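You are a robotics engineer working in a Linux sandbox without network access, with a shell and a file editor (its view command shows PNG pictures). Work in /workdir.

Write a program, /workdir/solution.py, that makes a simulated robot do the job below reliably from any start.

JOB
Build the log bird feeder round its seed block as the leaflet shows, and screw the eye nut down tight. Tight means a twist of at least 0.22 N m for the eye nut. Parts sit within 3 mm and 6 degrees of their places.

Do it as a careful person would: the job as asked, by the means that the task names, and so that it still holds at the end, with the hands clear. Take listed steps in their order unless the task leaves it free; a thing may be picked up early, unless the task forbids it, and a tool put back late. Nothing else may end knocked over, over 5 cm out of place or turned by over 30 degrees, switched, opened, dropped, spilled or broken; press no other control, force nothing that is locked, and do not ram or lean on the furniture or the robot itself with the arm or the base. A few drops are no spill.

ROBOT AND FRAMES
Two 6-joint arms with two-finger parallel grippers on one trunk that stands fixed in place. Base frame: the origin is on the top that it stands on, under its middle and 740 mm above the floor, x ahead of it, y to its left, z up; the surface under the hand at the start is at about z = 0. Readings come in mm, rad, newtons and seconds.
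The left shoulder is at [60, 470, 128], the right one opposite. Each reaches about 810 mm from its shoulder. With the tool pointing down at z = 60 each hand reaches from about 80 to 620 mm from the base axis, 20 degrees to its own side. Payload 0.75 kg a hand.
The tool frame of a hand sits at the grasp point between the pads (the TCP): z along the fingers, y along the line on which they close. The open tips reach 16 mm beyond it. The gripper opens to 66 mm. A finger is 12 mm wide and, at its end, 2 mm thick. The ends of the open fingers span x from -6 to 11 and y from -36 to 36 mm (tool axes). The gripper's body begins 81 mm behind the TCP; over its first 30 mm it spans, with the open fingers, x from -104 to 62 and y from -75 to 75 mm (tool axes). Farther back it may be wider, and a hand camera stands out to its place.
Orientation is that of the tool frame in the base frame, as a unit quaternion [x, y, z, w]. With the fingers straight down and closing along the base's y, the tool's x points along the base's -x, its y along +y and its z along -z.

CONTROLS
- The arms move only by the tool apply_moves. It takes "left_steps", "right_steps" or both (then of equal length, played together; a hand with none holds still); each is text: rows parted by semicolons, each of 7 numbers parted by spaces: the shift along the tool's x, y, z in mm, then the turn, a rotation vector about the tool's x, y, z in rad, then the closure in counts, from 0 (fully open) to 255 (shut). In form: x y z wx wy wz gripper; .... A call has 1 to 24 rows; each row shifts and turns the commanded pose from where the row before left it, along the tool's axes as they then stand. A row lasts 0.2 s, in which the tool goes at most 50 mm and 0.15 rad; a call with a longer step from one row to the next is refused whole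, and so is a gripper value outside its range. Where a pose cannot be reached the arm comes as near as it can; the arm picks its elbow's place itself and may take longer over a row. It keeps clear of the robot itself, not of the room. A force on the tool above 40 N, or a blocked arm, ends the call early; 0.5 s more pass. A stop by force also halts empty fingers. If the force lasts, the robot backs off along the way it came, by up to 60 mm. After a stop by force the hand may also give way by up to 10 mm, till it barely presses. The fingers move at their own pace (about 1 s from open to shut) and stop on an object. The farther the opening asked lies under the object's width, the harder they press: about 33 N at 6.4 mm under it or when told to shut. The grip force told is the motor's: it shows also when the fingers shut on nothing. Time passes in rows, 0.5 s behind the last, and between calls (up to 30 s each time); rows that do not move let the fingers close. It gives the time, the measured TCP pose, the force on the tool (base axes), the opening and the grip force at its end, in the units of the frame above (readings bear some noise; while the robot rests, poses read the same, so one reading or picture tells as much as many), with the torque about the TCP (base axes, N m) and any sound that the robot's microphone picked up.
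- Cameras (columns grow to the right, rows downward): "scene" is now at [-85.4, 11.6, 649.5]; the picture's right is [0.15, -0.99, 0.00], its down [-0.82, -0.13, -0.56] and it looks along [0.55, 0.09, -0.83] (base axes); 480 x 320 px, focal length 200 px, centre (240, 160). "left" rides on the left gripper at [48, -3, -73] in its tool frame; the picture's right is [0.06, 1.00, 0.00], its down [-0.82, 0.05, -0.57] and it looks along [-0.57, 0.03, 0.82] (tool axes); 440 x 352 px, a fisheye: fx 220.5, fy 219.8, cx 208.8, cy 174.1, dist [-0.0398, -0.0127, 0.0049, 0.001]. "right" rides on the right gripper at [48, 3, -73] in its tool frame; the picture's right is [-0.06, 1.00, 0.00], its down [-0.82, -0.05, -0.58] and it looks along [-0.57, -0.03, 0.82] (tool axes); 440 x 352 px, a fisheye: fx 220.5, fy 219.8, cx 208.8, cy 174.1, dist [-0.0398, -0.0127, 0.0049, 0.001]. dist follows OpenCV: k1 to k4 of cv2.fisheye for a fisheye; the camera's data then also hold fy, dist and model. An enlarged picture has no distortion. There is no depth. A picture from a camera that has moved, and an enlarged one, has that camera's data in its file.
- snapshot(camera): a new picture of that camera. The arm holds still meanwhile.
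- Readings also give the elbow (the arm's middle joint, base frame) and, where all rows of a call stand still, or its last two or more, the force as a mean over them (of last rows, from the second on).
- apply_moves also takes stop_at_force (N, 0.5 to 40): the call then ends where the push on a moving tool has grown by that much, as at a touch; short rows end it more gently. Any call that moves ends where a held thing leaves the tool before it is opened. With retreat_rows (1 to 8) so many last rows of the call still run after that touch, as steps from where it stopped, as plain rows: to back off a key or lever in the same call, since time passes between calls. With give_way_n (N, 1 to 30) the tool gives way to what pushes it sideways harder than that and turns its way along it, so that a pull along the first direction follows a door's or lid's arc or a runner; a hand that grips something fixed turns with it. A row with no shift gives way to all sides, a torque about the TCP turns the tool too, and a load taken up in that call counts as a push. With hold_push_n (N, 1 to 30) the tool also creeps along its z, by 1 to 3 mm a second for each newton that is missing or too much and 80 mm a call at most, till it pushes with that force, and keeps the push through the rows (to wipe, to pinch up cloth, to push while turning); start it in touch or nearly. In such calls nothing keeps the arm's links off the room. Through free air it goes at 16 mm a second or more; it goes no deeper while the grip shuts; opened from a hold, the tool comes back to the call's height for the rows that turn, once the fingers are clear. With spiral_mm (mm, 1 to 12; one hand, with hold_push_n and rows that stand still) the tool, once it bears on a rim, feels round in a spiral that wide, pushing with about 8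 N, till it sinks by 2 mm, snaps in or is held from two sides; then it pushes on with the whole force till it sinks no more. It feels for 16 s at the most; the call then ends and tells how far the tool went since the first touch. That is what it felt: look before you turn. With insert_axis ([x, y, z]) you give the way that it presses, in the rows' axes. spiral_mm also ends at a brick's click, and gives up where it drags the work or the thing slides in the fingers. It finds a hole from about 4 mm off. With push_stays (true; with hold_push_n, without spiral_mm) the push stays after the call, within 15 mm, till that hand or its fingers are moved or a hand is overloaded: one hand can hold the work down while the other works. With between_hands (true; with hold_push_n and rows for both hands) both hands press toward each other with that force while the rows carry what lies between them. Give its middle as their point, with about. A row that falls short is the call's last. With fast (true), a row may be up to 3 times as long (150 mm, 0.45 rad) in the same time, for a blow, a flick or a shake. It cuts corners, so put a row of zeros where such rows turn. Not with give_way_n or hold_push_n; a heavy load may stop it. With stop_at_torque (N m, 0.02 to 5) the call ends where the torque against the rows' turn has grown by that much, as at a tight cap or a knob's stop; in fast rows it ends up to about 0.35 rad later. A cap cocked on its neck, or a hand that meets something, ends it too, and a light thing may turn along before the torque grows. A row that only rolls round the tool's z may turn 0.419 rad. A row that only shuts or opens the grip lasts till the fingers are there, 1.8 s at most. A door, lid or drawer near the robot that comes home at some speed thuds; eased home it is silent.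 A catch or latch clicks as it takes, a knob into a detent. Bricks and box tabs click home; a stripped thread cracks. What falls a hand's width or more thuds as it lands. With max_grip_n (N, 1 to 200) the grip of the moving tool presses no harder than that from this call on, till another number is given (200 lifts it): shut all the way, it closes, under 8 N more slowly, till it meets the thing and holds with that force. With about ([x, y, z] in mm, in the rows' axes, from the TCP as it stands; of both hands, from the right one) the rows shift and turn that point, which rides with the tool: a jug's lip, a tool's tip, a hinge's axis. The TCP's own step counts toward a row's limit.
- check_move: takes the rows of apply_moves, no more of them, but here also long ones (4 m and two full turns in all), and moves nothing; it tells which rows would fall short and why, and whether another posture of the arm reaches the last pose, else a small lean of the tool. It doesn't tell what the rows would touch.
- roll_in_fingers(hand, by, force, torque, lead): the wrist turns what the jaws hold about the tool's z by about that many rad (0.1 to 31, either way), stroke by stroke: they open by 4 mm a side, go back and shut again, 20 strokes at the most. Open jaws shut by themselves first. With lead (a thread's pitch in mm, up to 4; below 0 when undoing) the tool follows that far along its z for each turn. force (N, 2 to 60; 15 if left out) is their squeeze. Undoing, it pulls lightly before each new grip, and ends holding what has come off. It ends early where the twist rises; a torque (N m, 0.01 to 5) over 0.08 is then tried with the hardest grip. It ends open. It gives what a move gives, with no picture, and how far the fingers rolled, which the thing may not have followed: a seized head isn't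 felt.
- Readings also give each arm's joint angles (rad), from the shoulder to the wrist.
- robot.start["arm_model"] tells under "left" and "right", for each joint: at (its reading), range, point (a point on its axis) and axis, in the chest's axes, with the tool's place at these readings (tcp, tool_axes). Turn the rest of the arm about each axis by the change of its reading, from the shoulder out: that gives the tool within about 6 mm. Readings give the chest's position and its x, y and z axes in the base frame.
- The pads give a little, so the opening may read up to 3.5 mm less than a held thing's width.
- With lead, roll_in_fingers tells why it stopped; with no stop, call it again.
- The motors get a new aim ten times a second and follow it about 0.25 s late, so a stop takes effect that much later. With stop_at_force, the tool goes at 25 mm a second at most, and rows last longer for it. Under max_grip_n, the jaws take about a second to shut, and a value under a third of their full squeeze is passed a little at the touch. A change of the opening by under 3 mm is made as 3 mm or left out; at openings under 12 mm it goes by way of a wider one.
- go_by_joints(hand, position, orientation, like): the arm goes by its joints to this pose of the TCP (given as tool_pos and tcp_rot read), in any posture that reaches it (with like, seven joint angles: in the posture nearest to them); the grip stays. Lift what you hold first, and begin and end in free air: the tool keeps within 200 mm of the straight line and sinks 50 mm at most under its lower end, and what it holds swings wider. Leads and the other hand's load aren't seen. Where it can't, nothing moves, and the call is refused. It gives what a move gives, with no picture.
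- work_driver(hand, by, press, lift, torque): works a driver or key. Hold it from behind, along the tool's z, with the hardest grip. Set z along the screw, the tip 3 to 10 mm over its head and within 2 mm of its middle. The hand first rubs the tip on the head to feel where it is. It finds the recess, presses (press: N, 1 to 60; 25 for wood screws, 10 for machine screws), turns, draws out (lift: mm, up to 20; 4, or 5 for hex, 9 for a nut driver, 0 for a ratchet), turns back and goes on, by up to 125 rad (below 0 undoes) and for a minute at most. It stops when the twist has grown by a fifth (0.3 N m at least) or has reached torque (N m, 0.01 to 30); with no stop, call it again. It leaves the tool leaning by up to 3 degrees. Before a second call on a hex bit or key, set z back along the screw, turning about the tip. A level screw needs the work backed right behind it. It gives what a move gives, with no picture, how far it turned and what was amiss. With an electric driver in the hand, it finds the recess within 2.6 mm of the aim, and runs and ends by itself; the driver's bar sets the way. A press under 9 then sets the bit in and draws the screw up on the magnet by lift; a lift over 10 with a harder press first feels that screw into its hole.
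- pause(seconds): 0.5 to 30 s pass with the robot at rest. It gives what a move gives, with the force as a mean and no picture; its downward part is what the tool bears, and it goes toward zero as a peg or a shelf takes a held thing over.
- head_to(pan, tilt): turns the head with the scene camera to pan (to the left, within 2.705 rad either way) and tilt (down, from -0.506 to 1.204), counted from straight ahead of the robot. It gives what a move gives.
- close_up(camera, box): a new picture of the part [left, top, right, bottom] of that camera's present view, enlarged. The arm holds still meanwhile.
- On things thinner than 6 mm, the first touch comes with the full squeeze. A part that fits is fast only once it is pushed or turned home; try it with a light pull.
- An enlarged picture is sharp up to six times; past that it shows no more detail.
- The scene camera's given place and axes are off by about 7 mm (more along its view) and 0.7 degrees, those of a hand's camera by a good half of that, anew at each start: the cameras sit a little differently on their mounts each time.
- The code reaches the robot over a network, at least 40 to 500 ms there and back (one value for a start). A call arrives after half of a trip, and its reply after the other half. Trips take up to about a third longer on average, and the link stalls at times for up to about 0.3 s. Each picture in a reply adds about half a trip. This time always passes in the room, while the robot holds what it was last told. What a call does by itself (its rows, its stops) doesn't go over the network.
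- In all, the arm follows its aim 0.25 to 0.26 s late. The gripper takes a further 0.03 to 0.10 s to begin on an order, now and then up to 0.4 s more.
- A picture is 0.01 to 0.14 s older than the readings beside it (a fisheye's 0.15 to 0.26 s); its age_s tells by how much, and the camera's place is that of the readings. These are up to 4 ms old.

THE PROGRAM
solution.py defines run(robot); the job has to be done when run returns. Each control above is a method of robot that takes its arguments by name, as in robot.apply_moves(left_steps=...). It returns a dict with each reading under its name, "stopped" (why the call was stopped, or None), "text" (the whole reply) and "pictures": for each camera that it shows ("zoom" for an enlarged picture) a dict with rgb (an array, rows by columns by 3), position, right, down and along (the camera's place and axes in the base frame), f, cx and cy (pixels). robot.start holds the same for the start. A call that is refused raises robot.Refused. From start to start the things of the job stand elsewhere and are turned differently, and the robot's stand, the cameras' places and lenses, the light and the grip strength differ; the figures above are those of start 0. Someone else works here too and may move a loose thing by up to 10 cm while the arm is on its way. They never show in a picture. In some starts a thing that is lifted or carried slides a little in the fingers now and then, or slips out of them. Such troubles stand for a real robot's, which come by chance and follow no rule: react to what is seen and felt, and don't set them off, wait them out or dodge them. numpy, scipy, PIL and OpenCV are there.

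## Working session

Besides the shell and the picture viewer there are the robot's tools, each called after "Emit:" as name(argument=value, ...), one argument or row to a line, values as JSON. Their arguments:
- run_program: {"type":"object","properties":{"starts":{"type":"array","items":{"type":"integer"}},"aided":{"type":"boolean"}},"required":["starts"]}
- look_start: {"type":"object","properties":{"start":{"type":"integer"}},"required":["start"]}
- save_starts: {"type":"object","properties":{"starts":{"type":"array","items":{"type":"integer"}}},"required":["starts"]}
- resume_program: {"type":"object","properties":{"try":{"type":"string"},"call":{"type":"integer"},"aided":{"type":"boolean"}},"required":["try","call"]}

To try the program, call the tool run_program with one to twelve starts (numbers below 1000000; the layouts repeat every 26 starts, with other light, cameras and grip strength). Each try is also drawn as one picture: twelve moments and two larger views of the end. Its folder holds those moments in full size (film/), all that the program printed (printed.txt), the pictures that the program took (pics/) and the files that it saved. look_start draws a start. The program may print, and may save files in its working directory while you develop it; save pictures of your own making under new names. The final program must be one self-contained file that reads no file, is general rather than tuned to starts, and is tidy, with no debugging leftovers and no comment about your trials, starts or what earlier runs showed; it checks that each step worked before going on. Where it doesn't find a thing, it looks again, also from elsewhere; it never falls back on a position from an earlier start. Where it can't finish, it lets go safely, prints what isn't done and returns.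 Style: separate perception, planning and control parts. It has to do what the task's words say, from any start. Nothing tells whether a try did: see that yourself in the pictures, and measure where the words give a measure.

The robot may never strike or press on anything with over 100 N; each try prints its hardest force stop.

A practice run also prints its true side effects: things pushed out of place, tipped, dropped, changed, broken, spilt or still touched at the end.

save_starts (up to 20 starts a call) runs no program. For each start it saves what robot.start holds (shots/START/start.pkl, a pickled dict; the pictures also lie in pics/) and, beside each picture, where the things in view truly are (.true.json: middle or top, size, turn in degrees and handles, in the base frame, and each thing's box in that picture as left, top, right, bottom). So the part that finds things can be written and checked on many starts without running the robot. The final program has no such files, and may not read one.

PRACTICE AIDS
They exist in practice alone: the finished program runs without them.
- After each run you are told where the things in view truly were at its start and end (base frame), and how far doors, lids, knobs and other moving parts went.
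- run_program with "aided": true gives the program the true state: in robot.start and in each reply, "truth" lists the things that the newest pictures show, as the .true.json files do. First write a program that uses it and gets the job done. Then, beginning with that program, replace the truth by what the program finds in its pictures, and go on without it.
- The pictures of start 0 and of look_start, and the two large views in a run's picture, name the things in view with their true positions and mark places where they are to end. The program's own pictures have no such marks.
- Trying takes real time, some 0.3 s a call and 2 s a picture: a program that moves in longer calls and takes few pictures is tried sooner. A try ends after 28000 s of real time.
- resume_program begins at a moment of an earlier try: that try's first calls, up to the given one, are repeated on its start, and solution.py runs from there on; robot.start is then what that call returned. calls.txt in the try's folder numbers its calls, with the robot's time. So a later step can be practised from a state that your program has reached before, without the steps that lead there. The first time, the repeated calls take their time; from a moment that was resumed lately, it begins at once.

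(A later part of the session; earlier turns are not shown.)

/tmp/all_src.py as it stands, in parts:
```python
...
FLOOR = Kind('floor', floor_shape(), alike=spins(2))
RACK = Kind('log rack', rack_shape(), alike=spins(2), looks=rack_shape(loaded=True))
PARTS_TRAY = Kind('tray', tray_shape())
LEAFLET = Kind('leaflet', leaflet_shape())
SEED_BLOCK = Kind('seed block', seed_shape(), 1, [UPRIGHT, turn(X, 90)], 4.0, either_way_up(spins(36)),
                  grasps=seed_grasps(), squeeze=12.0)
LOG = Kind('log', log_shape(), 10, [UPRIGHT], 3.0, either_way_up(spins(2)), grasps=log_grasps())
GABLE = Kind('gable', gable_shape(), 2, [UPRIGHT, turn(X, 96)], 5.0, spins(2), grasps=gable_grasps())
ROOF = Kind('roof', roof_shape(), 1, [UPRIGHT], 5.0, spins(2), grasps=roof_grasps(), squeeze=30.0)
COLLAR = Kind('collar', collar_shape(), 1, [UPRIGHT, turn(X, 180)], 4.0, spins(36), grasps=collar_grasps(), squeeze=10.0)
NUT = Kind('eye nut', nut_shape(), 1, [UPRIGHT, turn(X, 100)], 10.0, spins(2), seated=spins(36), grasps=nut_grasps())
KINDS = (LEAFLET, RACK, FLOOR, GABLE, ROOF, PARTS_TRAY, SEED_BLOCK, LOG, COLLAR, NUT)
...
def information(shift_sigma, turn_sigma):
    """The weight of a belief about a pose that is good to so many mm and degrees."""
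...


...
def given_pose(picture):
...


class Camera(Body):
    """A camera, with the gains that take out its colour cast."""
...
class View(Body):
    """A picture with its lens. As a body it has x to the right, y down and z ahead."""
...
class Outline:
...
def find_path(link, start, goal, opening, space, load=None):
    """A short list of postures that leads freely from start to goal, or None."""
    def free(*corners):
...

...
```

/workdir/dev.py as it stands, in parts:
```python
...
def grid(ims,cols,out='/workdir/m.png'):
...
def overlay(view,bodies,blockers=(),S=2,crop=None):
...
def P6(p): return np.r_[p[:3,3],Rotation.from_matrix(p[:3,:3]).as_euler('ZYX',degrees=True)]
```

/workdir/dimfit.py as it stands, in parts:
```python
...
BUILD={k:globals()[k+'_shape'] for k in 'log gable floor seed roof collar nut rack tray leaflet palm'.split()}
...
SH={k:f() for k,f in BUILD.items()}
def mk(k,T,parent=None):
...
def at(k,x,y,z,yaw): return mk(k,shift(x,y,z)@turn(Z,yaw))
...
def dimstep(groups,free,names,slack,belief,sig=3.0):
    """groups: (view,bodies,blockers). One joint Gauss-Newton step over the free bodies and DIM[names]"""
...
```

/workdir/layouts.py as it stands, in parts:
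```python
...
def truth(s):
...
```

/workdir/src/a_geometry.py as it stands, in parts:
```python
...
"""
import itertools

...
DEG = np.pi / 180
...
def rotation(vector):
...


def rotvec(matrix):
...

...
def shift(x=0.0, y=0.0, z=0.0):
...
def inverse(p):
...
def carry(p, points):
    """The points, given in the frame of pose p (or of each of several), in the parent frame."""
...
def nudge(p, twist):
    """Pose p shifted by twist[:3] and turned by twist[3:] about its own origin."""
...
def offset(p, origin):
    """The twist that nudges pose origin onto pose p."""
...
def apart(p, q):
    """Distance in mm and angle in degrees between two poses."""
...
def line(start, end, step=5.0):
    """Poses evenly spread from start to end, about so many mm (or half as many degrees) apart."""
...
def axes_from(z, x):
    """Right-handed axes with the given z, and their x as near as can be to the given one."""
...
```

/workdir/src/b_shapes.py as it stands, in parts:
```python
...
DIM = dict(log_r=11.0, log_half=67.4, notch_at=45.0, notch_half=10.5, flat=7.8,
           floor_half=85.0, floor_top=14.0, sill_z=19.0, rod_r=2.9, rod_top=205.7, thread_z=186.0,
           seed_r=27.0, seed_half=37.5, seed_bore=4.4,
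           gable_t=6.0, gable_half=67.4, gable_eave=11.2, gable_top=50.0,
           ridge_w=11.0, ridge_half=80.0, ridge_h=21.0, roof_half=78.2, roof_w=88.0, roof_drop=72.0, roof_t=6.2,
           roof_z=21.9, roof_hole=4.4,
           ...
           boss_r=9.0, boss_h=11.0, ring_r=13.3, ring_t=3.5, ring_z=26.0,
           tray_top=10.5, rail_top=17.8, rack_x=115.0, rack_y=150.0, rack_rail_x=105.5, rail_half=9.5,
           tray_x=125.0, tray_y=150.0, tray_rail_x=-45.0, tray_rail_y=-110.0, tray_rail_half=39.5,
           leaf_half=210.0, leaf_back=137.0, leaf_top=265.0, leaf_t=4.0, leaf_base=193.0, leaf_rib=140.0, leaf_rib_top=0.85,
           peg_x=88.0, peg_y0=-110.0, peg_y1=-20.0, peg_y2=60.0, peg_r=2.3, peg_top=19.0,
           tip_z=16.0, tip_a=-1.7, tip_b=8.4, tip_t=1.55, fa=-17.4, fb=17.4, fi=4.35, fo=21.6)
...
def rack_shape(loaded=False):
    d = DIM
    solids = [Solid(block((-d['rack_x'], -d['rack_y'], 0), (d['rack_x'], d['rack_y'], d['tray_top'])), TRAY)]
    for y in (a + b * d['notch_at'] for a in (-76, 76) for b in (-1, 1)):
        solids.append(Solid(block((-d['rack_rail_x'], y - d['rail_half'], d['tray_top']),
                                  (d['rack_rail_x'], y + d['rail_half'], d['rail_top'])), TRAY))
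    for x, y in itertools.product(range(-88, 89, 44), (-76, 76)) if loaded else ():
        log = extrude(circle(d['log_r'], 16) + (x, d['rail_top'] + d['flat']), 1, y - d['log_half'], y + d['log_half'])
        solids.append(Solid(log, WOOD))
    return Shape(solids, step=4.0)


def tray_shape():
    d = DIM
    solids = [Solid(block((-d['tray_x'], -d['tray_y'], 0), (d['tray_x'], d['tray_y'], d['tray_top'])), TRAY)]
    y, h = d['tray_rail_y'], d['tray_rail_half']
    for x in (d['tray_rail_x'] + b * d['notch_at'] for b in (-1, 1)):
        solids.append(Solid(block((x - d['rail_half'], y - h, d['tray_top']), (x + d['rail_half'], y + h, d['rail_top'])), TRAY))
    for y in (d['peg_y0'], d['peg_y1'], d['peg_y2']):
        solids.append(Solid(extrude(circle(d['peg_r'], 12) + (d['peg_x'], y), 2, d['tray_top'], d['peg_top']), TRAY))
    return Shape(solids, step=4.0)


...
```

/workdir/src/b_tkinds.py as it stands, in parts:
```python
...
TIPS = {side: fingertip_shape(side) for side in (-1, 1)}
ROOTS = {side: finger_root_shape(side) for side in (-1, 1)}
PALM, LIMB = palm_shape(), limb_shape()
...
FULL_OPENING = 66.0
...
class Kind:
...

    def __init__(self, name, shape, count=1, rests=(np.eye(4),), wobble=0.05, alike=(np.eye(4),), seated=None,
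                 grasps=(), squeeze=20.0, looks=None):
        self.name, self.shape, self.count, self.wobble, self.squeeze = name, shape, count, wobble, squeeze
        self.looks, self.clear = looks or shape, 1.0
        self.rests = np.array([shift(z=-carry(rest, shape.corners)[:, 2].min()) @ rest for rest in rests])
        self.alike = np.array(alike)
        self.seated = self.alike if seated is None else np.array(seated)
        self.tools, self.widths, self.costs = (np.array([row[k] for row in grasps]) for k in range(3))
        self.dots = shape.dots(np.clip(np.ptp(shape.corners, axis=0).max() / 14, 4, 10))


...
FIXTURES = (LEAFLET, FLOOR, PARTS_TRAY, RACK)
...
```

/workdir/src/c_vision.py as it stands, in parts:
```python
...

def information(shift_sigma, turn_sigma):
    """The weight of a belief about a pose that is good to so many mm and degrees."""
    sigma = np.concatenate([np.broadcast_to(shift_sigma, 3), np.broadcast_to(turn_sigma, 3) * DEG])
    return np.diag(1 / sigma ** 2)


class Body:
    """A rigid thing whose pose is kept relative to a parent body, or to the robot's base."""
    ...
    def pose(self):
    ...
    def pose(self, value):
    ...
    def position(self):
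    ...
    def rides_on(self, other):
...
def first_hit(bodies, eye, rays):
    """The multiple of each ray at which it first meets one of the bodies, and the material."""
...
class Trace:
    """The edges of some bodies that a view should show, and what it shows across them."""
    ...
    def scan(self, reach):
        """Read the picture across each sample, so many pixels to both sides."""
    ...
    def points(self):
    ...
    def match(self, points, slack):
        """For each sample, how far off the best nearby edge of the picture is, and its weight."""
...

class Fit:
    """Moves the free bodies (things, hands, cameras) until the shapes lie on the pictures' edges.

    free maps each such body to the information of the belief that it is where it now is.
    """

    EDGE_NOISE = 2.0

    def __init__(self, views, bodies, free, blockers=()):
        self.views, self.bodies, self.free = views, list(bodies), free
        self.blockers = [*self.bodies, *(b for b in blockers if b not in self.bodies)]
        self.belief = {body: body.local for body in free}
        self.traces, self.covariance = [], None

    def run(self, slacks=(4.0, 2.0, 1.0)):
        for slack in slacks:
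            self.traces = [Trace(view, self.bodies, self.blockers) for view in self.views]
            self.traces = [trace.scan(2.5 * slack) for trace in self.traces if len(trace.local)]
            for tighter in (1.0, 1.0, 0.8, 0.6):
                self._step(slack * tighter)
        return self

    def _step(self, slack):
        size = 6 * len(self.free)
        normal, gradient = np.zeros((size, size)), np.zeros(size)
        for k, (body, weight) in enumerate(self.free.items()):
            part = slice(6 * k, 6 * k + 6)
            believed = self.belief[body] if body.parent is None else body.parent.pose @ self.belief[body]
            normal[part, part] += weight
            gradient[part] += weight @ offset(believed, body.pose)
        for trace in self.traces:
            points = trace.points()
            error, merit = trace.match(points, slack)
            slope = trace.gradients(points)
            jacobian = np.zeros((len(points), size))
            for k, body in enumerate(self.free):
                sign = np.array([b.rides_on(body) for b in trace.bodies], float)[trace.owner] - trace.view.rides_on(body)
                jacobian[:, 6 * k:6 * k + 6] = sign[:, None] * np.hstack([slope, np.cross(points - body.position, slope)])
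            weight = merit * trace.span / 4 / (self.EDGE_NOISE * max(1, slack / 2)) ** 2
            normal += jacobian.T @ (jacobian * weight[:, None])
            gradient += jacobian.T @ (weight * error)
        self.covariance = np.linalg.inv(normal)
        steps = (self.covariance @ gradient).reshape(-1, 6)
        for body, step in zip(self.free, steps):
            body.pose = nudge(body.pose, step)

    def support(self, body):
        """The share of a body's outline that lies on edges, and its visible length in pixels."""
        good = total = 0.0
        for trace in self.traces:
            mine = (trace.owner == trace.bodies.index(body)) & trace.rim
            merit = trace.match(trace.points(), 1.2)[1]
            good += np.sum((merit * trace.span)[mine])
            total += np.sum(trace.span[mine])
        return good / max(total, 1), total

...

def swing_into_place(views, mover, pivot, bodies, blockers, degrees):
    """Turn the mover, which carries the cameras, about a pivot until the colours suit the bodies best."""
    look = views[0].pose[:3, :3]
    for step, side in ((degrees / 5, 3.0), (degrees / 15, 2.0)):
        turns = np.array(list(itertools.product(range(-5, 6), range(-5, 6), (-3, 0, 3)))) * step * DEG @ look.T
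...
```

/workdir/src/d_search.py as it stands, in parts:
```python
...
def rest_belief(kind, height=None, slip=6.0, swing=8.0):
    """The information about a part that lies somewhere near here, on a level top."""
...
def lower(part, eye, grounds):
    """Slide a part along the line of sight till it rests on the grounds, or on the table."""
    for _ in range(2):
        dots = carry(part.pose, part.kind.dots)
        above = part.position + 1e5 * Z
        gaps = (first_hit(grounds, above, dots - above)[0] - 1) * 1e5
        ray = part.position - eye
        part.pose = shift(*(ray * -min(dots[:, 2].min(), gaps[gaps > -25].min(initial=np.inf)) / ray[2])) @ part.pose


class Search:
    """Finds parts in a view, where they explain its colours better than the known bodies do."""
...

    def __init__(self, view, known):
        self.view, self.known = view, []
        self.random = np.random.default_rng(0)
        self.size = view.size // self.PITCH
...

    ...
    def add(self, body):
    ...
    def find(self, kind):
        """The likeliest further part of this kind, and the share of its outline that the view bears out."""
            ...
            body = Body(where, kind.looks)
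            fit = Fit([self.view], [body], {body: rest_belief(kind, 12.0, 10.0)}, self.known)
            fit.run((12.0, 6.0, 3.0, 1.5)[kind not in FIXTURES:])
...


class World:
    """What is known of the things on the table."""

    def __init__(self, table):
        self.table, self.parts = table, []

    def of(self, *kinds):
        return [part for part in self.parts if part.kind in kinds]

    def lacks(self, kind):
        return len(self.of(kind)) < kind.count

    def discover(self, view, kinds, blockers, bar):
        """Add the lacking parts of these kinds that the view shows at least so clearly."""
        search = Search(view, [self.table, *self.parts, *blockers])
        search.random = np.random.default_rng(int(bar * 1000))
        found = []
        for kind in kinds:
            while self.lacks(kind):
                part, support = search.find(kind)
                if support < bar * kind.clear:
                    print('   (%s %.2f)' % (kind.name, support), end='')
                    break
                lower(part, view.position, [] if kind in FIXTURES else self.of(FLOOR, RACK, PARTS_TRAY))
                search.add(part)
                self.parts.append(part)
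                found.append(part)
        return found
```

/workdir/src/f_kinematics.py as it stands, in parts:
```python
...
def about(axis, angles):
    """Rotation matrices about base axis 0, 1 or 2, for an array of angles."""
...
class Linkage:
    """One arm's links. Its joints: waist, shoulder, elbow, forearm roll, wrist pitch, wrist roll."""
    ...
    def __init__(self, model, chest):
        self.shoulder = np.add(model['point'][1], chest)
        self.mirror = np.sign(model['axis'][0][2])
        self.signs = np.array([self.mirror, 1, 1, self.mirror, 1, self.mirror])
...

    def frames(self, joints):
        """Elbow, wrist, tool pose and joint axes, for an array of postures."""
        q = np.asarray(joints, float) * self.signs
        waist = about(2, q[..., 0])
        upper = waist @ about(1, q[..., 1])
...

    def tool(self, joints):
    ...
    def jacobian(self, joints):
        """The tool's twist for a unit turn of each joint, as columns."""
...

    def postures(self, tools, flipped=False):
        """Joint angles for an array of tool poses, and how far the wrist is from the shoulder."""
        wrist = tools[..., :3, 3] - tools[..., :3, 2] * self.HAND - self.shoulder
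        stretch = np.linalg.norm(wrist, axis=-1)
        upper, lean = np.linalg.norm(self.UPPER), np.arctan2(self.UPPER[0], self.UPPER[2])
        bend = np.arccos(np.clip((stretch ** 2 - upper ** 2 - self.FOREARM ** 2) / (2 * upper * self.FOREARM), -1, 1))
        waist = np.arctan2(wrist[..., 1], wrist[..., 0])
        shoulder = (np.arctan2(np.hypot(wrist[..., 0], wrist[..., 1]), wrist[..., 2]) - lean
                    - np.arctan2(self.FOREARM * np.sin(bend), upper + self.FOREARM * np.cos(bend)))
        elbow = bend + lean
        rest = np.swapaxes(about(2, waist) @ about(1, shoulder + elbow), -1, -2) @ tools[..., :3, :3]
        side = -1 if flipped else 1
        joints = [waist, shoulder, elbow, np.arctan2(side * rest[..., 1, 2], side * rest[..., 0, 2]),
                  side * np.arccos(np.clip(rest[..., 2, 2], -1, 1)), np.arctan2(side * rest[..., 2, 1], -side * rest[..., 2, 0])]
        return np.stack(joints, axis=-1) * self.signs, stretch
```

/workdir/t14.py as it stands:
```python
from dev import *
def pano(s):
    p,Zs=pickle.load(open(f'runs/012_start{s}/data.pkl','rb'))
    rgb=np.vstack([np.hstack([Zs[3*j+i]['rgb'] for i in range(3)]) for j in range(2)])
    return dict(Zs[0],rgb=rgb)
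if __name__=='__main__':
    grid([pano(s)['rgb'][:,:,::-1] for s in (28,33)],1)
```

```bash
cd /workdir && sed -i "s/^BUILD\['table'\].*/BUILD['table']=lambda:Backdrop([Solid(block((-100,-560,-2),(680,620,0)),MAT)],step=60.)/" dimfit.py && cat > t17.py <<'E'
from dimfit import *
from t14 import pano
NAME={LEAFLET:'leaflet',RACK:'rack',FLOOR:'floor',GABLE:'gable',ROOF:'roof',PARTS_TRAY:'tray',SEED_BLOCK:'seed',LOG:'log',COLLAR:'collar',NUT:'nut'}
K=pickle.load(open('found.pkl','rb'));groups=[];free={};bel={};table=at('table',0,0,0,0)
for s,(c,g,P) in K.items():
    p=pano(s);cam=Camera(c);cam.gains=g;v=View(p,cam);wide=View(pickle.load(open(f'runs/012_start{s}/data.pkl','rb'))[0],cam)
    B=[mk(NAME[KINDS[k]],T) for k,T in P];fx=[b for b in B if b.kind in('leaflet','rack','tray','floor')]
    groups+=[(v,fx,[b for b in B if b not in fx]+[table]),(wide,[b for b in B if b.kind=='leaflet'],[table])]
    for b in fx: free[b]=information((10,10,.05),(.05,.05,5));bel[b]=b.local
names='leaf_half leaf_back leaf_top leaf_t leaf_base leaf_rib rack_x rack_y tray_top rail_top rack_rail_x rail_half tray_x tray_y tray_rail_x tray_rail_y tray_rail_half peg_x peg_y0 peg_y1 peg_y2 peg_top peg_r'.split()
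for sl in (6,4,3,2,1.5):
    r,sd=dimstep(groups,free,names,sl,bel,sig=6);print(r.mean().round(2),end=' ')
print({n:round(DIM[n],1) for n in names})
grid([overlay(*groups[2*k],S=1)[60:640,200:1280] for k in (0,4)]+[overlay(*groups[2*k+1],S=3)[380:960,180:1260] for k in (0,4)],2)
E
python3 t17.py
```

```text
0.85 0.83 0.8 0.75 0.72 {'leaf_half': np.float64(210.2), 'leaf_back': np.float64(137.0), 'leaf_top': np.float64(263.5), 'leaf_t': np.float64(3.6), 'leaf_base': np.float64(193.3), 'leaf_rib': np.float64(138.3), 'rack_x': np.float64(115.3), 'rack_y': np.float64(150.5), 'tray_top': np.float64(8.0), 'rail_top': np.float64(15.9), 'rack_rail_x': np.float64(105.9), 'rail_half': np.float64(9.5), 'tray_x': np.float64(125.5), 'tray_y': np.float64(150.9), 'tray_rail_x': np.float64(-46.0), 'tray_rail_y': np.float64(-109.4), 'tray_rail_half': np.float64(37.2), 'peg_x': np.float64(88.1), 'peg_y0': np.float64(-111.2), 'peg_y1': np.float64(-20.4), 'peg_y2': np.float64(60.3), 'peg_top': np.float64(14.7), 'peg_r': np.float64(2.4)}
```

View /workdir/m.png

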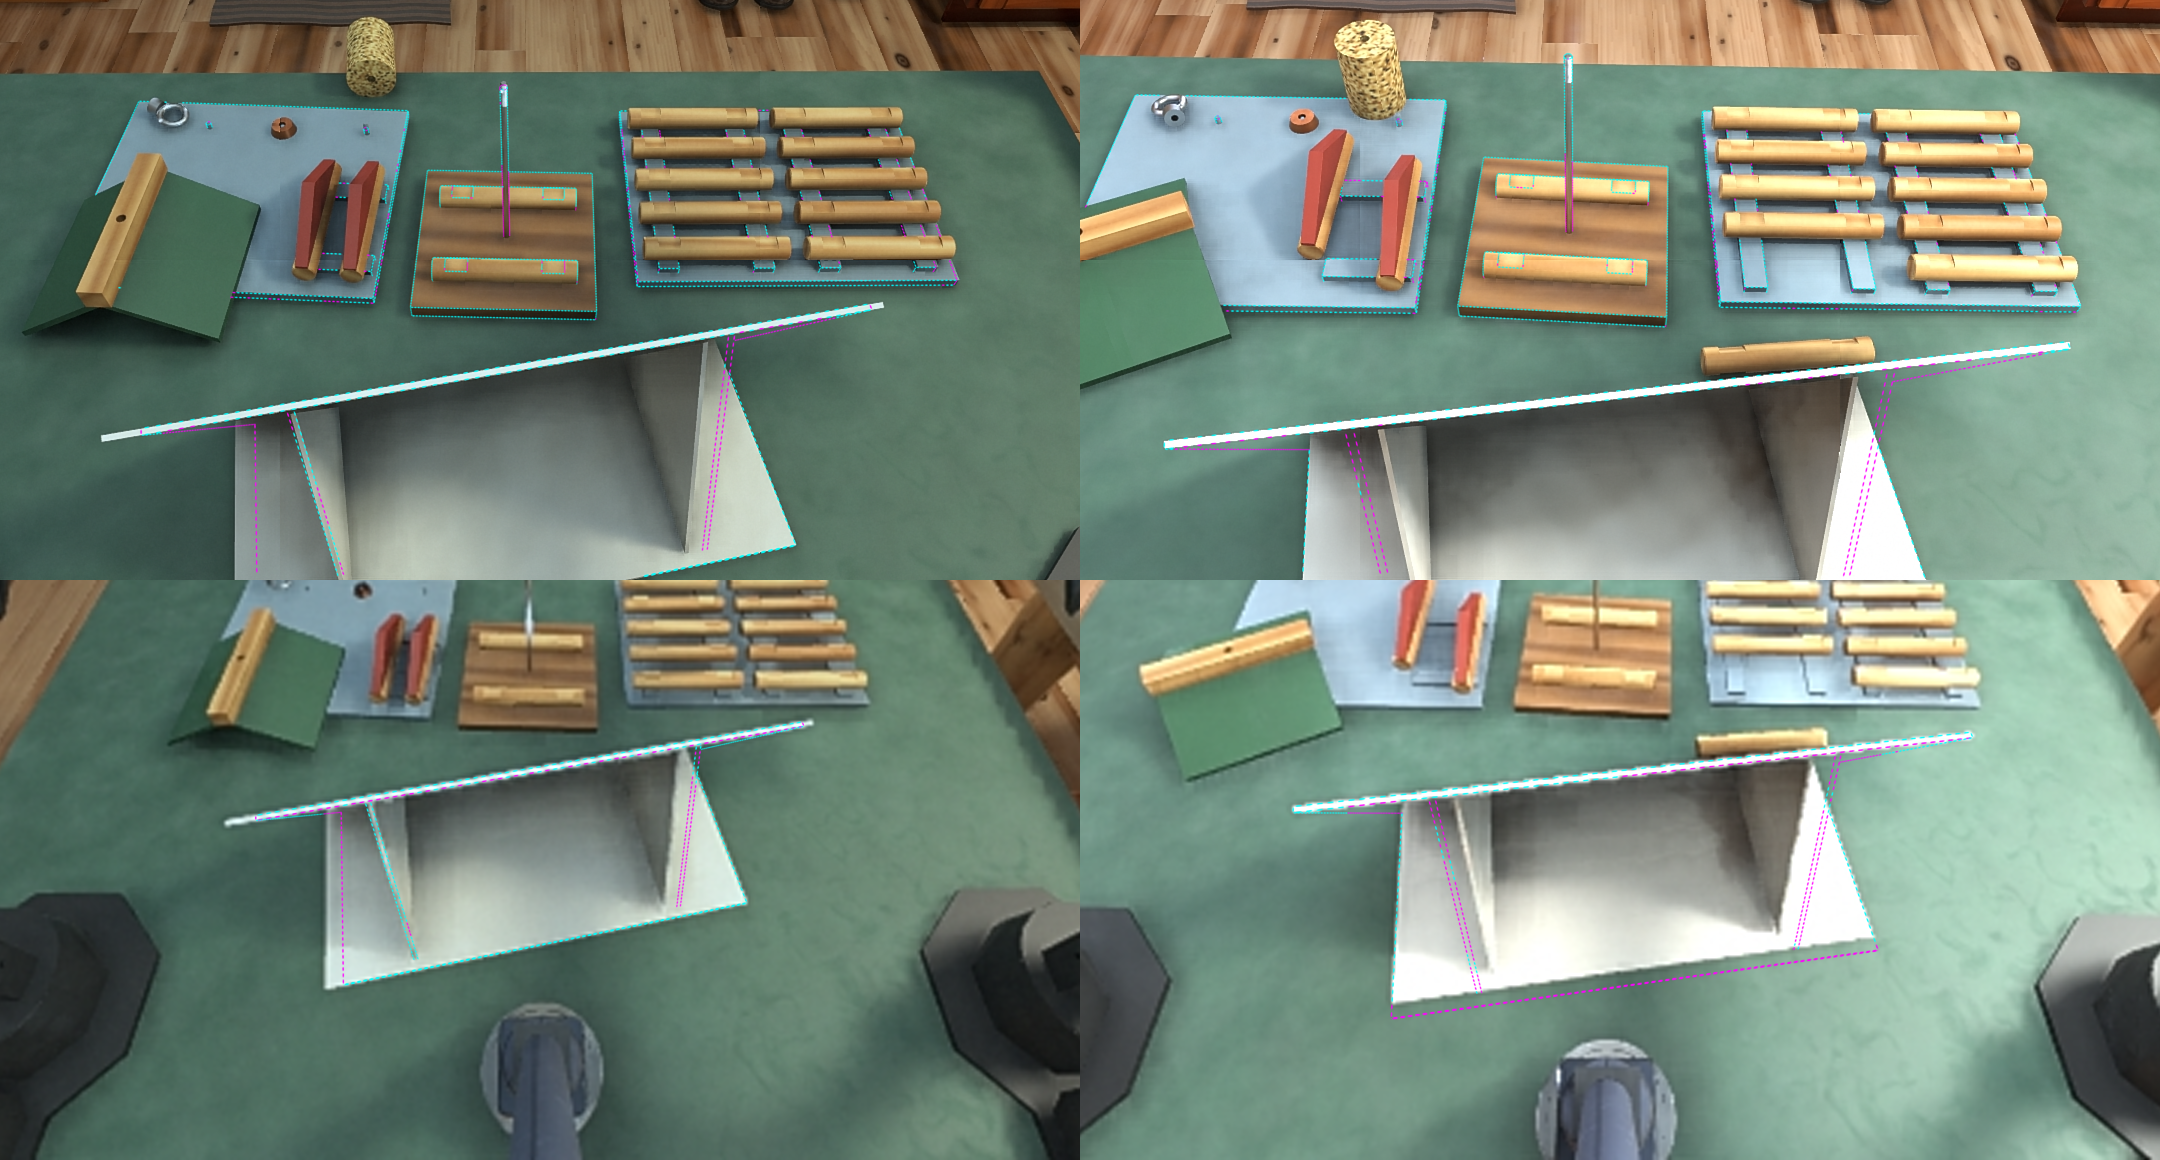

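```bash
cd /workdir && python3 - <<'E'
from layouts import *
for s in range(26):
    for t in truth(s):
        if 'leaflet' in t['name']: print(s,t['centre'],t['size'],t['yaw'],end=' | ')
print(set(t['name'] for s in range(26) for t in truth(s)))
E
```

```text
9 [187.0, -13.0, 133.0] [420.0, 193.0, 265.0] 94.0 | {'feeder floor', 'notched log', 'lamp battery', 'gable', 'copper collar', 'feeder roof', 'eye nut', 'bird feeder leaflet', 'seed block'}
```

```bash
cd /workdir && sed -i 's/leaf_rib=140.0/leaf_rib=124.0/' src/b_shapes.py && cat > t17.py <<'E'
from dimfit import *
from t14 import pano
K=pickle.load(open('found.pkl','rb'));table=at('table',0,0,0,0);D0=dict(DIM);ims=[]
for s,(c,g,P) in K.items():
    DIM.update(D0);SH['leaflet']=BUILD['leaflet']()
    p=pano(s);cam=Camera(c);cam.gains=g;v=View(p,cam);wide=View(pickle.load(open(f'runs/012_start{s}/data.pkl','rb'))[0],cam)
    b=[mk('leaflet',T) for k,T in P if k==0][0];b.local[2,3]=0
    names='leaf_half leaf_back leaf_top leaf_base leaf_rib'.split()
    for sl in (8,6,4,3,2,1.5,1): r,sd=dimstep([(wide,[b],[table])],{b:information((20,20,.05),(.05,.05,5))},names,sl,{b:b.local},sig=20)
    print(s,P6(b.pose)[[0,1,3]].round(0),r,np.array([DIM[n] for n in names]).round(0),(c-given_pose(p))[:3,3].round(0));ims.append(overlay(wide,[b],[table],S=1.5)[200:480,130:590])
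grid(ims,4)
E
python3 t17.py
```

```text
28 [297.  34.  11.] [0.97] [214. 138. 259. 195. 127.] [-4. -1. 27.]
33 [260. -26.   3.] [0.82] [211. 121. 256. 175. 125.] [2. 0. 0.]
31 [257.  -7.   5.] [0.79] [212. 121. 266. 173. 125.] [-5. -1.  9.]
35 [276.  -7.   4.] [0.9] [212. 130. 259. 183. 126.] [ 5. -6. -2.]
37 [314.   8.   8.] [0.95] [212. 149. 261. 195. 125.] [ 14.  11. -10.]
40 [324.   8.  -5.] [0.94] [213. 144. 257. 200. 127.] [ 8.  4. 14.]
43 [245.  -7.  -6.] [0.82] [211. 111. 257. 169. 125.] [-8.  4.  7.]
47 [310. -38.   3.] [0.93] [214. 143. 265. 196. 125.] [ 5. -5. 20.]
50 [237. -67.   1.] [0.74] [210. 113. 268. 163. 123.] [-6. -0. -4.]
51 [272.  56.  -0.] [0.81] [211. 134. 265. 180. 123.] [ 10.  -3. -11.]
```

View /workdir/m.png

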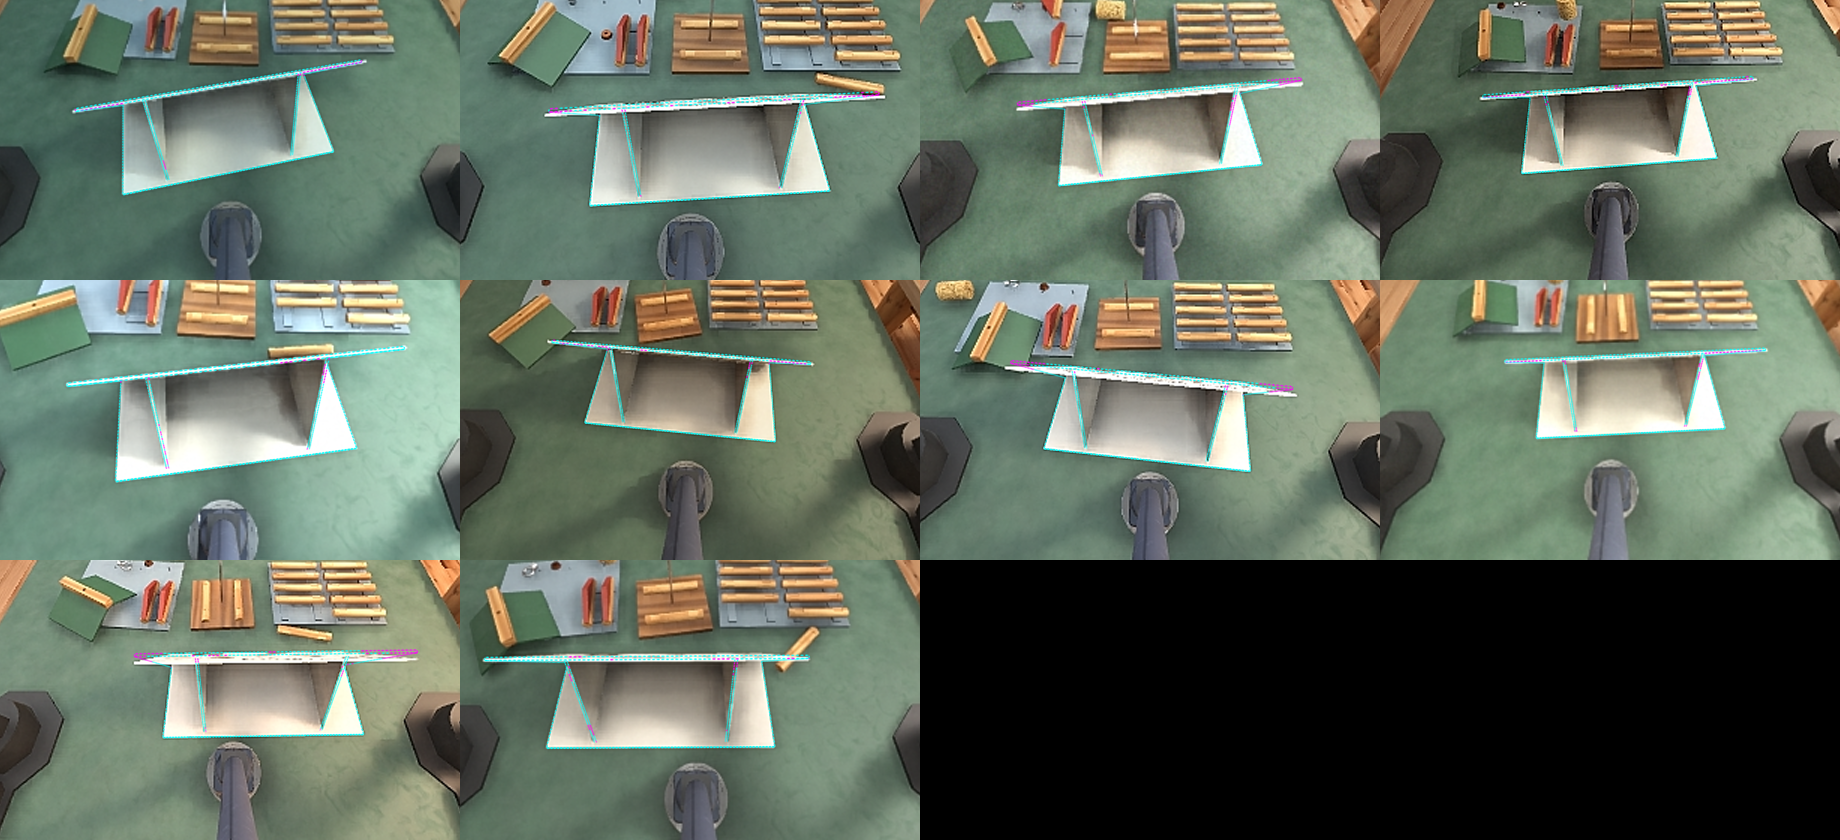

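```bash
cd /workdir && python3 - <<'E'
s=open('src/b_shapes.py').read()
s=s.replace("leaf_rib=124.0","leaf_rib=125.0").replace("tray_top=10.5, rail_top=17.8","tray_foot=2.7, tray_top=10.7, rail_top=18.2").replace("tray_rail_half=39.5","tray_rail_half=38.0").replace("peg_y0=-110.0","peg_y0=-111.0").replace("peg_top=19.0","peg_top=17.5").replace("leaf_top=265.0","leaf_top=263.0")
s=s.replace("-d['rack_y'], 0)","-d['rack_y'], d['tray_foot'])").replace("-d['tray_y'], 0)","-d['tray_y'], d['tray_foot'])")
open('src/b_shapes.py','w').write(s)

s=open('src/b_tkinds.py').read()
s=s.replace("        self.rests = np.array([shift(z=-carry(rest, shape.corners)[:, 2].min()) @ rest for rest in rests])\n",
"        self.rests = np.array([shift(z=-carry(rest, shape.corners)[:, 2].min()) @ rest for rest in rests] or [np.eye(4)])\n")
s=s.replace("rests=(np.eye(4),)","rests=()").replace("self.looks, self.clear = looks or shape, 1.0","self.looks = looks or shape")
open('src/b_tkinds.py','w').write(s)

s=open('src/c_vision.py').read()
a=s.index("class Fit:");b=s.index("    def _step(self, slack)")
s=s[:a]+'''class Fit:
    """Moves the free bodies (things, hands, cameras) until the shapes lie on the pictures' edges.

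    sights: rows of a view, the bodies to trace in it and those that may hide them;
    free maps each free body to the information of the belief that it is where it now is.
    """

    EDGE_NOISE = 2.0

    def __init__(self, sights, free):
        self.sights, self.free = sights, free
        self.belief = {body: body.local for body in free}
        self.traces, self.covariance = [], None

    def run(self, slacks):
        for slack in slacks:
            traces = [Trace(view, bodies, list(dict.fromkeys([*bodies, *blockers]))) for view, bodies, blockers in self.sights]
            self.traces = [trace.scan(2.5 * slack) for trace in traces if len(trace.local)]
            for tighter in (1.0, 1.0, 0.8, 0.6):
                self._step(slack * tighter)
        return self

'''+s[b:]
a=s.index("    def support(self, body)");b=s.index("def swing_into_place")
s=s[:a]+'''    def support(self, *bodies, creases=False):
        """The share of these bodies' outline that lies on edges, and its visible length in pixels."""
        good = total = 0.0
        for trace in self.traces:
            mine = np.array([body in bodies for body in trace.bodies])[trace.owner] & (trace.rim | creases)
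            merit = trace.match(trace.points(), 1.2)[1]
            good += np.sum((merit * trace.span)[mine])
            total += np.sum(trace.span[mine])
        return good / max(total, 1), total

    def covariance_of(self, body):
        k = 6 * list(self.free).index(body)
        return self.covariance[k:k + 6, k:k + 6]

    def undo(self, bodies):
        for body in bodies:
            body.local = self.belief[body]


'''+s[b:]
s=s.replace('''def information(shift_sigma, turn_sigma):
    """The weight of a belief about a pose that is good to so many mm and degrees."""
    sigma = np.concatenate([np.broadcast_to(shift_sigma, 3), np.broadcast_to(turn_sigma, 3) * DEG])
    return np.diag(1 / sigma ** 2)
''','''def information(shift_sigma, turn_sigma, frame=np.eye(4)):
    """The weight of a belief about a pose that is good to so many mm and degrees along a frame's axes."""
    sigma = np.concatenate([np.broadcast_to(shift_sigma, 3), np.broadcast_to(turn_sigma, 3) * DEG])
    axes = np.kron(np.eye(2), frame[:3, :3])
    return axes / sigma ** 2 @ axes.T
''')
open('src/c_vision.py','w').write(s)

s=open('src/d_search.py').read()
s=s.replace("Fit([self.view], [body], {body: rest_belief(kind, 12.0, 10.0)}, self.known)","Fit([(self.view, [body], self.known)], {body: rest_belief(kind, 12.0, 10.0)})")
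s=s.replace("        dots = carry(part.pose, part.kind.dots)\n","        dots = carry(part.pose, part.kind.dots)\n")
s=s.replace('''    """Slide a part along the line of sight till it rests on the grounds, or on the table."""
    for _ in range(2):
        dots = carry(part.pose, part.kind.dots)
        above = part.position + 1e5 * Z
        gaps = (first_hit(grounds, above, dots - above)[0] - 1) * 1e5
        ray = part.position - eye
        part.pose = shift(*(ray * -min(dots[:, 2].min(), gaps[gaps > -25].min(initial=np.inf)) / ray[2])) @ part.pose
''','''    """Slide a part along the line of sight till it rests on the grounds, or on the table."""
    for _ in range(2):
        dots = carry(part.pose, part.kind.dots)
        above = part.position + 1e5 * Z
        gaps = np.minimum((first_hit(grounds, above, dots - above)[0] - 1) * 1e5, dots[:, 2])
        gap = part.position[2] if part.kind in FIXTURES else np.percentile(gaps[gaps > gaps.mean() - 60], 3)
        ray = part.position - eye
        part.pose = shift(*(ray * -gap / ray[2])) @ part.pose
''')
a=s.index("class World:")
s=s[:a]+'''class World:
    """What is known of the things on the table."""

    def __init__(self):
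        self.table, self.parts = None, []
        self.searches = 0

    def of(self, *kinds):
        return [part for part in self.parts if part.kind in kinds]

    def loose(self, *kinds):
        """The parts that still lie about."""
        return [part for part in self.of(*kinds or KINDS) if part.parent is None and part.kind not in FIXTURES]

    def lacks(self, kind):
        return len(self.of(kind)) < kind.count

    @property
    def floor(self):
        return self.of(FLOOR)[0]

    def feeder(self):
        return [part for part in self.parts if part.rides_on(self.floor)]

    def discover(self, view, kinds, blockers, bar):
        """Add the lacking parts of these kinds that the view shows at least so clearly."""
        kinds = [kind for kind in kinds if self.lacks(kind)]
        if not kinds:
            return
        self.searches += 1
        search = Search(view, [self.table, *self.parts, *blockers], self.searches)
        for kind in kinds:
            while self.lacks(kind):
                part, support = search.find(kind)
                if support < bar:
                    break
                search.add(part)
                self.parts.append(part)
'''
s=s.replace("def __init__(self, view, known):","def __init__(self, view, known, seed):").replace("self.random = np.random.default_rng(0)","self.random = np.random.default_rng(seed)")
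open('src/d_search.py','w').write(s)

s=open('src/f_kinematics.py').read()
s=s.replace('''        self.shoulder = np.add(model['point'][1], chest)
''','''        self.shoulder, self.lean, self.zero = np.add(model['point'][1], chest), np.eye(3), np.zeros(6)
''')
s=s.replace("q = np.asarray(joints, float) * self.signs\n        waist = about(2, q[..., 0])","q = (joints + self.zero) * self.signs\n        waist = self.lean @ about(2, q[..., 0])")
s=s.replace("wrist = tools[..., :3, 3] - tools[..., :3, 2] * self.HAND - self.shoulder\n","wrist = (tools[..., :3, 3] - tools[..., :3, 2] * self.HAND - self.shoulder) @ self.lean\n")
s=s.replace("upper, lean = ","upper, crank = ").replace("wrist[..., 2]) - lean","wrist[..., 2]) - crank").replace("bend + lean","bend + crank")
s=s.replace("np.swapaxes(about(2, waist) @","np.swapaxes(self.lean @ about(2, waist) @")
s=s.replace("def postures(self, tools, flipped=False):","def postures(self, tools):").replace("        side = -1 if flipped else 1\n","")
s=s.replace('''np.arctan2(side * rest[..., 1, 2], side * rest[..., 0, 2]),
                  side * np.arccos(np.clip(rest[..., 2, 2], -1, 1)), np.arctan2(side * rest[..., 2, 1], -side * rest[..., 2, 0])]
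        return np.stack(joints, axis=-1) * self.signs, stretch''','''np.arctan2(rest[..., 1, 2], rest[..., 0, 2]),
                  np.arccos(np.clip(rest[..., 2, 2], -1, 1)), np.arctan2(rest[..., 2, 1], -rest[..., 2, 0])]
        return np.stack(joints, axis=-1) * self.signs - self.zero, stretch''')
open('src/f_kinematics.py','w').write(s)
E
cat > src/h_control.py <<'E'
# ======================================================================================
# Control: the arms
# ======================================================================================

class Trouble(Exception):
    """A step has not worked out."""


class Drift:
    """Where the hand truly is for given joint readings, as learnt from looks.

    The state is an offset for each joint, a shift and a turn of the arm's foot, and a twist
    of the hand that holds only near the posture of the last look.
    """

    NEAR = np.diag([1.5] * 3 + [0.006] * 3) ** 2

    def __init__(self, plain):
        self.plain, self.link = plain, copy.copy(plain)
        self.state, self.last = np.zeros(18), np.zeros(6)
        self.covariance = np.diag([0.03] * 6 + [7.0] * 3 + [0.012] * 3 + [0.0] * 6) ** 2
        self.covariance[12:, 12:] = self.NEAR

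    def _kept(self, joints):
        return np.exp(-np.linalg.norm((joints - self.last) * (2, 2, 2, 1, 1, 0.5)) ** 2)

    def hand(self, joints):
        return nudge(self.link.tool(joints), self._kept(joints) * self.state[12:])

    def posture(self, hand):
        near = self._kept(self.link.postures(hand)[0]) * self.state[12:]
        return self.link.postures(nudge(hand, -near))[0]

    def _foresee(self, joints):
        """The hand's twist for each of the state's numbers, and the state's covariance, in this posture."""
        foot = np.eye(6)
        foot[:3, 3:] = np.cross(np.eye(3), self.link.tool(joints)[:3, 3] - self.link.shoulder).T
        keep = np.concatenate([np.ones(12), np.full(6, min(self._kept(joints), 0.95))])
        covariance = self.covariance * np.outer(keep, keep)
        covariance[12:, 12:] += (1 - keep[-1] ** 2) * self.NEAR
        return np.hstack([self.link.jacobian(joints), foot, np.eye(6)]), covariance

    def doubt(self, joints):
        """The covariance of the hand's pose."""
        basis, covariance = self._foresee(joints)
        return basis @ covariance @ basis.T

    def learn(self, joints, hand, doubt):
        """Take in a look that has put the hand at this pose, and has left this doubt."""
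        basis, covariance = self._foresee(joints)
        before = basis @ covariance @ basis.T
        gain = covariance @ basis.T @ np.linalg.inv(before)
        error = offset(hand, self.hand(joints))
        self.state[12:] *= self._kept(joints)
        self.state += gain @ error
        self.covariance, self.last = covariance - gain @ (before - doubt) @ gain.T, joints
        self.link.zero = self.state[:6].copy()
        self.link.shoulder, self.link.lean = self.plain.shoulder + self.state[6:9], rotation(self.state[9:12])
        self.state[12:] = offset(hand, self.link.tool(joints))


class Arm:
    """One arm: the bodies that stand for it, and its moves. Poses are true ones, not readings."""

    def __init__(self, rig, side):
        self.rig, self.side = rig, side
        start = rig.robot.start
        self.plain = Linkage(start['arm_model'][side], start['chest position'])
        self.drift = Drift(self.plain)
        self.link = self.drift.link
        self.hand = Body(np.eye(4))
        self.tips = [Body(np.eye(4), TIPS[s], self.hand) for s in (-1, 1)]
        self.roots = [Body(np.eye(4), ROOTS[s], self.hand) for s in (-1, 1)]
        self.limbs = [Body(np.eye(4), LIMB), Body(np.eye(4), LIMB)]
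        self.bodies = [*self.tips, *self.roots, Body(np.eye(4), PALM, self.hand), *self.limbs]
        self.held, self.closure = None, 0
        self.sag = np.array([0, -10, 1, 0, -3, 0]) / 1000
        self.friction = np.array([3, 15, 10, 8, 6, 9]) / 1000
        self.way = np.zeros(6)
        self.read(start)
        self.aim, self.aim_known = self.plain.tool(self.joints), False
        reading = pose(start[side + '_tool_pos'], Rotation.from_quat(start[side + '_tcp_rot']).as_matrix())
        self.camera = Camera(inverse(reading) @ given_pose(start['pictures'][side]), self.hand)

    def read(self, reply):
        self.joints = np.array(reply[self.side + '_joint angles'])[Linkage.REAL]
        self.opening = reply[self.side + '_opening']
        self.hand.pose = self.drift.hand(self.joints)
        for sign, tip, root in zip((-1, 1), self.tips, self.roots):
            tip.local = root.local = shift(y=sign * self.opening / 2)
        elbow, wrist = self.link.frames(self.joints)[:2]
        for limb, a, b in zip(self.limbs, (self.link.shoulder, elbow), (elbow, wrist)):
            limb.pose = pose(a, axes_from(b - a, np.cross(b - a, Z) + 1e-3))

    def _rows(self, aims):
        """Rows that take the commanded pose through these poses, split where a step is too long."""
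        rows = []
        for aim in aims:
            distance, angle = apart(aim, self.aim)
            count = int(max(distance / 48, angle / 8.3)) + 1
            start, twist = self.aim, offset(aim, self.aim)
            for k in range(1, count + 1):
                target = nudge(start, twist * k / count)
                step, self.aim = inverse(self.aim) @ target, target
                rows.append(' '.join(f'{value:.5f}' for value in [*step[:3, 3], *rotvec(step)]) + f' {self.closure}')
        return rows

    def send(self, aims, **options):
        """Play the rows for these commanded poses; the last reply tells whether they were stopped."""
        rows = self._rows(aims)
        for first in range(0, len(rows), 24):
            reply = self.rig.call('apply_moves', **{self.side + '_steps': ';'.join(rows[first:first + 24])}, **options)
            if reply['stopped']:
                self.lose_aim()
                break
        return reply

    def lose_aim(self):
        self.aim, self.aim_known = self.plain.tool(self.joints + self.sag), False

    def renew_aim(self):
        """In free air, make the commanded pose known again."""
        aim = self.plain.tool(self.joints + self.sag)
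        self.rig.call('go_by_joints', hand=self.side, position=aim[:3, 3].tolist(),
                      orientation=Rotation.from_matrix(aim[:3, :3]).as_quat().tolist())
        self.aim, self.aim_known = aim, True

    def leads(self, postures):
        """Commanded poses for these postures: each joint is led by its sag, and by its friction in the way it goes."""
        aims, last = [], self.joints
        for posture in postures:
            moves = np.abs(posture - last) > 0.0009
            self.way, last = np.where(moves, np.sign(posture - last), self.way), np.where(moves, posture, last)
            aims.append(last + self.sag + self.way * self.friction)
        return self.plain.tool(np.array(aims))

    def _paced(self, postures, pace):
        """Postures for the rows of a move along these, at up to pace mm a row, gentle at both ends."""
        places = carry(self.plain.tool(postures), [(0, 0, 0), (0, 0, -200), (150, 0, 0)])
        steps = np.maximum(np.linalg.norm(np.diff(places, axis=0), axis=2).max(axis=1),
                           200 * np.abs(np.diff(postures, axis=0)).max(axis=1))
        along = np.concatenate([[0], np.cumsum(steps + 1e-6)])
        count = int(along[-1] / pace + min(along[-1] / 8, 2.5)) + 1
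        speeds = np.minimum(np.minimum(np.arange(count), np.arange(count)[::-1]) + 1, 3)
        at = along[-1] * np.cumsum(speeds) / speeds.sum()
        return np.column_stack([np.interp(at, along, column) for column in postures.T])

    def follow(self, postures, pace=30.0, free=True, **options):
        """Move through these postures. In free air, learn from where the joints come to rest."""
        start, goal = self.joints, postures[-1]
        aims = self.leads(self._paced(np.vstack([start, postures]), pace))
        reply = self.send([*aims, aims[-1]], **options)
        if reply['stopped'] and not options:
            raise Trouble(f"the {self.side} arm was stopped: {reply['stopped']}")
        error = goal - self.joints
        if free and np.abs(error).max() > 0.06:
            self.lose_aim()
            raise Trouble(f'the {self.side} arm has fallen short')
        if free:
            error = error * (np.abs(postures - start).max(axis=0) > 0.0009)
            error = error * np.where((np.abs(self.joints - start) < 0.0005) & (np.abs(error) < 0.004), 1.6, 1)
            self.sag = self.sag + 0.7 * error
            self.friction = np.clip(self.friction + 0.3 * self.way * error, 0.001, 0.035)
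        return reply

    def glide(self, goal, pace=15.0, within=None, **options):
        """Move the hand straight to a pose, and then correct it till it is within so many mm."""
        reply = self.follow(np.array([self.drift.posture(p) for p in line(self.hand.pose, goal)[1:]]), pace, **options)
        if within:
            self.settle(goal, within)
        return reply

    def settle(self, goal, within):
        for _ in range(4):
            distance, angle = apart(goal, self.hand.pose)
            if distance + 0.7 * angle < within:
                return
            self.follow(self.drift.posture(goal)[None])

    def travel(self, goal, space):
        """Take the hand to a pose by a free path."""
        if not self.aim_known:
            self.renew_aim()
        load = self.held and carry(self.held.local, self.held.kind.dots)
        corners = find_path(self.link, self.joints, self.drift.posture(goal), self.opening, space, load)
        if corners is None:
            raise Trouble(f'no free path for the {self.side} arm')
        self.follow(np.vstack([np.linspace(a, b, 20)[1:] for a, b in zip(corners, corners[1:])]), 25.0 if self.held else 35.0)

    def spread(self, opening):
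        """Set the fingers so far apart."""
        self.closure = int(round(255 * (1 - np.clip(opening / FULL_OPENING, 0, 1))))
        self.send([self.aim] * 2)

    def squeeze(self, force):
        self.closure = 255
        self.send([self.aim] * 3, max_grip_n=force)


class Rig:
    """The robot with its two arms, whose bodies follow every reply."""

    def __init__(self, robot):
        self.robot = robot
        self.arms = [Arm(self, 'left'), Arm(self, 'right')]

    def call(self, control, **arguments):
        try:
            reply = getattr(self.robot, control)(**arguments)
        except self.robot.Refused as refusal:
            raise Trouble(f'{control} was refused: {refusal}') from refusal
        for arm in self.arms:
            arm.read(reply)
        return reply

    def other(self, arm):
        return self.arms[arm is self.arms[0]]

    def bodies(self):
        return [body for arm in self.arms for body in arm.bodies]
E
sed -i 's/^import itertools/import copy\nimport itertools/' src/a_geometry.py
python3 - <<'E'
import pickle,json
st=pickle.load(open('/workdir/shots/1/start.pkl','rb'));print(st.keys());print({k:v for k,v in st['pictures']['left'].items() if k!='rgb'})
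p,Z=pickle.load(open('/workdir/runs/012_start28/data.pkl','rb'));print({k:v for k,v in p.items() if k!='rgb'});print([(z['f'],z['cx'],z['cy']) for z in Z])
L=pickle.load(open('/workdir/runs/011_start1/data.pkl','rb'));print({k:v for k,v in L[0]['zoom'].items() if k!='rgb'});print({k:v for k,v in L[0]['fish'].items() if k!='rgb'})
E
```

```text
dict_keys(['stopped', 'text', 't', 'left_tool_pos', 'left_tcp_rot', 'left_contact_force', 'left_torque', 'left_opening', 'left_finger_force', 'left_joint angles', 'left_elbow', 'right_tool_pos', 'right_tcp_rot', 'right_contact_force', 'right_torque', 'right_opening', 'right_finger_force', 'right_joint angles', 'right_elbow', 'chest position', 'chest axes', 'head pan, tilt', 'pictures', 'arm_model'])
{'position': array([306. , 682. , 278.3]), 'right': array([-0.0648,  0.9978, -0.013 ]), 'down': array([0.8294, 0.061 , 0.5553]), 'along': array([ 0.5548,  0.0253, -0.8316]), 'f': 220.5, 'cx': 208.8, 'cy': 174.1, 'fy': 219.8, 'dist': array([-0.0398, -0.0127,  0.0049,  0.001 ]), 'model': 'fisheye', 'age_s': 0.198}
{'position': array([-7.950e+01,  1.000e-01,  6.555e+02]), 'right': array([ 0.0018, -1.    ,  0.    ]), 'down': array([-0.7837, -0.0014, -0.6212]), 'along': array([ 0.6212,  0.0011, -0.7837]), 'f': 218.9, 'cx': 240.0, 'cy': 160.0, 'age_s': 0.035}
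[(875.6, 720.0, 308.0), (875.6, 240.0, 308.0), (875.6, -240.0, 308.0), (875.6, 720.0, -12.0), (875.6, 240.0, -12.0), (875.6, -240.0, -12.0)]
{'position': array([ 260.9, -397.7,  271.8]), 'right': array([ 0.0615,  0.9977, -0.0279]), 'down': array([ 0.9345, -0.0477,  0.3527]), 'along': array([ 0.3506, -0.0477, -0.9353]), 'f': 337.7, 'cx': 216.7, 'cy': 180.7, 'age_s': 0.219}
{'position': array([ 260.9, -397.7,  271.9]), 'right': array([ 0.0615,  0.9977, -0.0278]), 'down': array([ 0.9345, -0.0478,  0.3529]), 'along': array([ 0.3507, -0.0477, -0.9352]), 'f': 220.5, 'cx': 208.8, 'cy': 174.1, 'fy': 219.8, 'dist': array([-0.0398, -0.0127,  0.0049,  0.001 ]), 'model': 'fisheye', 'age_s': 0.242}
```

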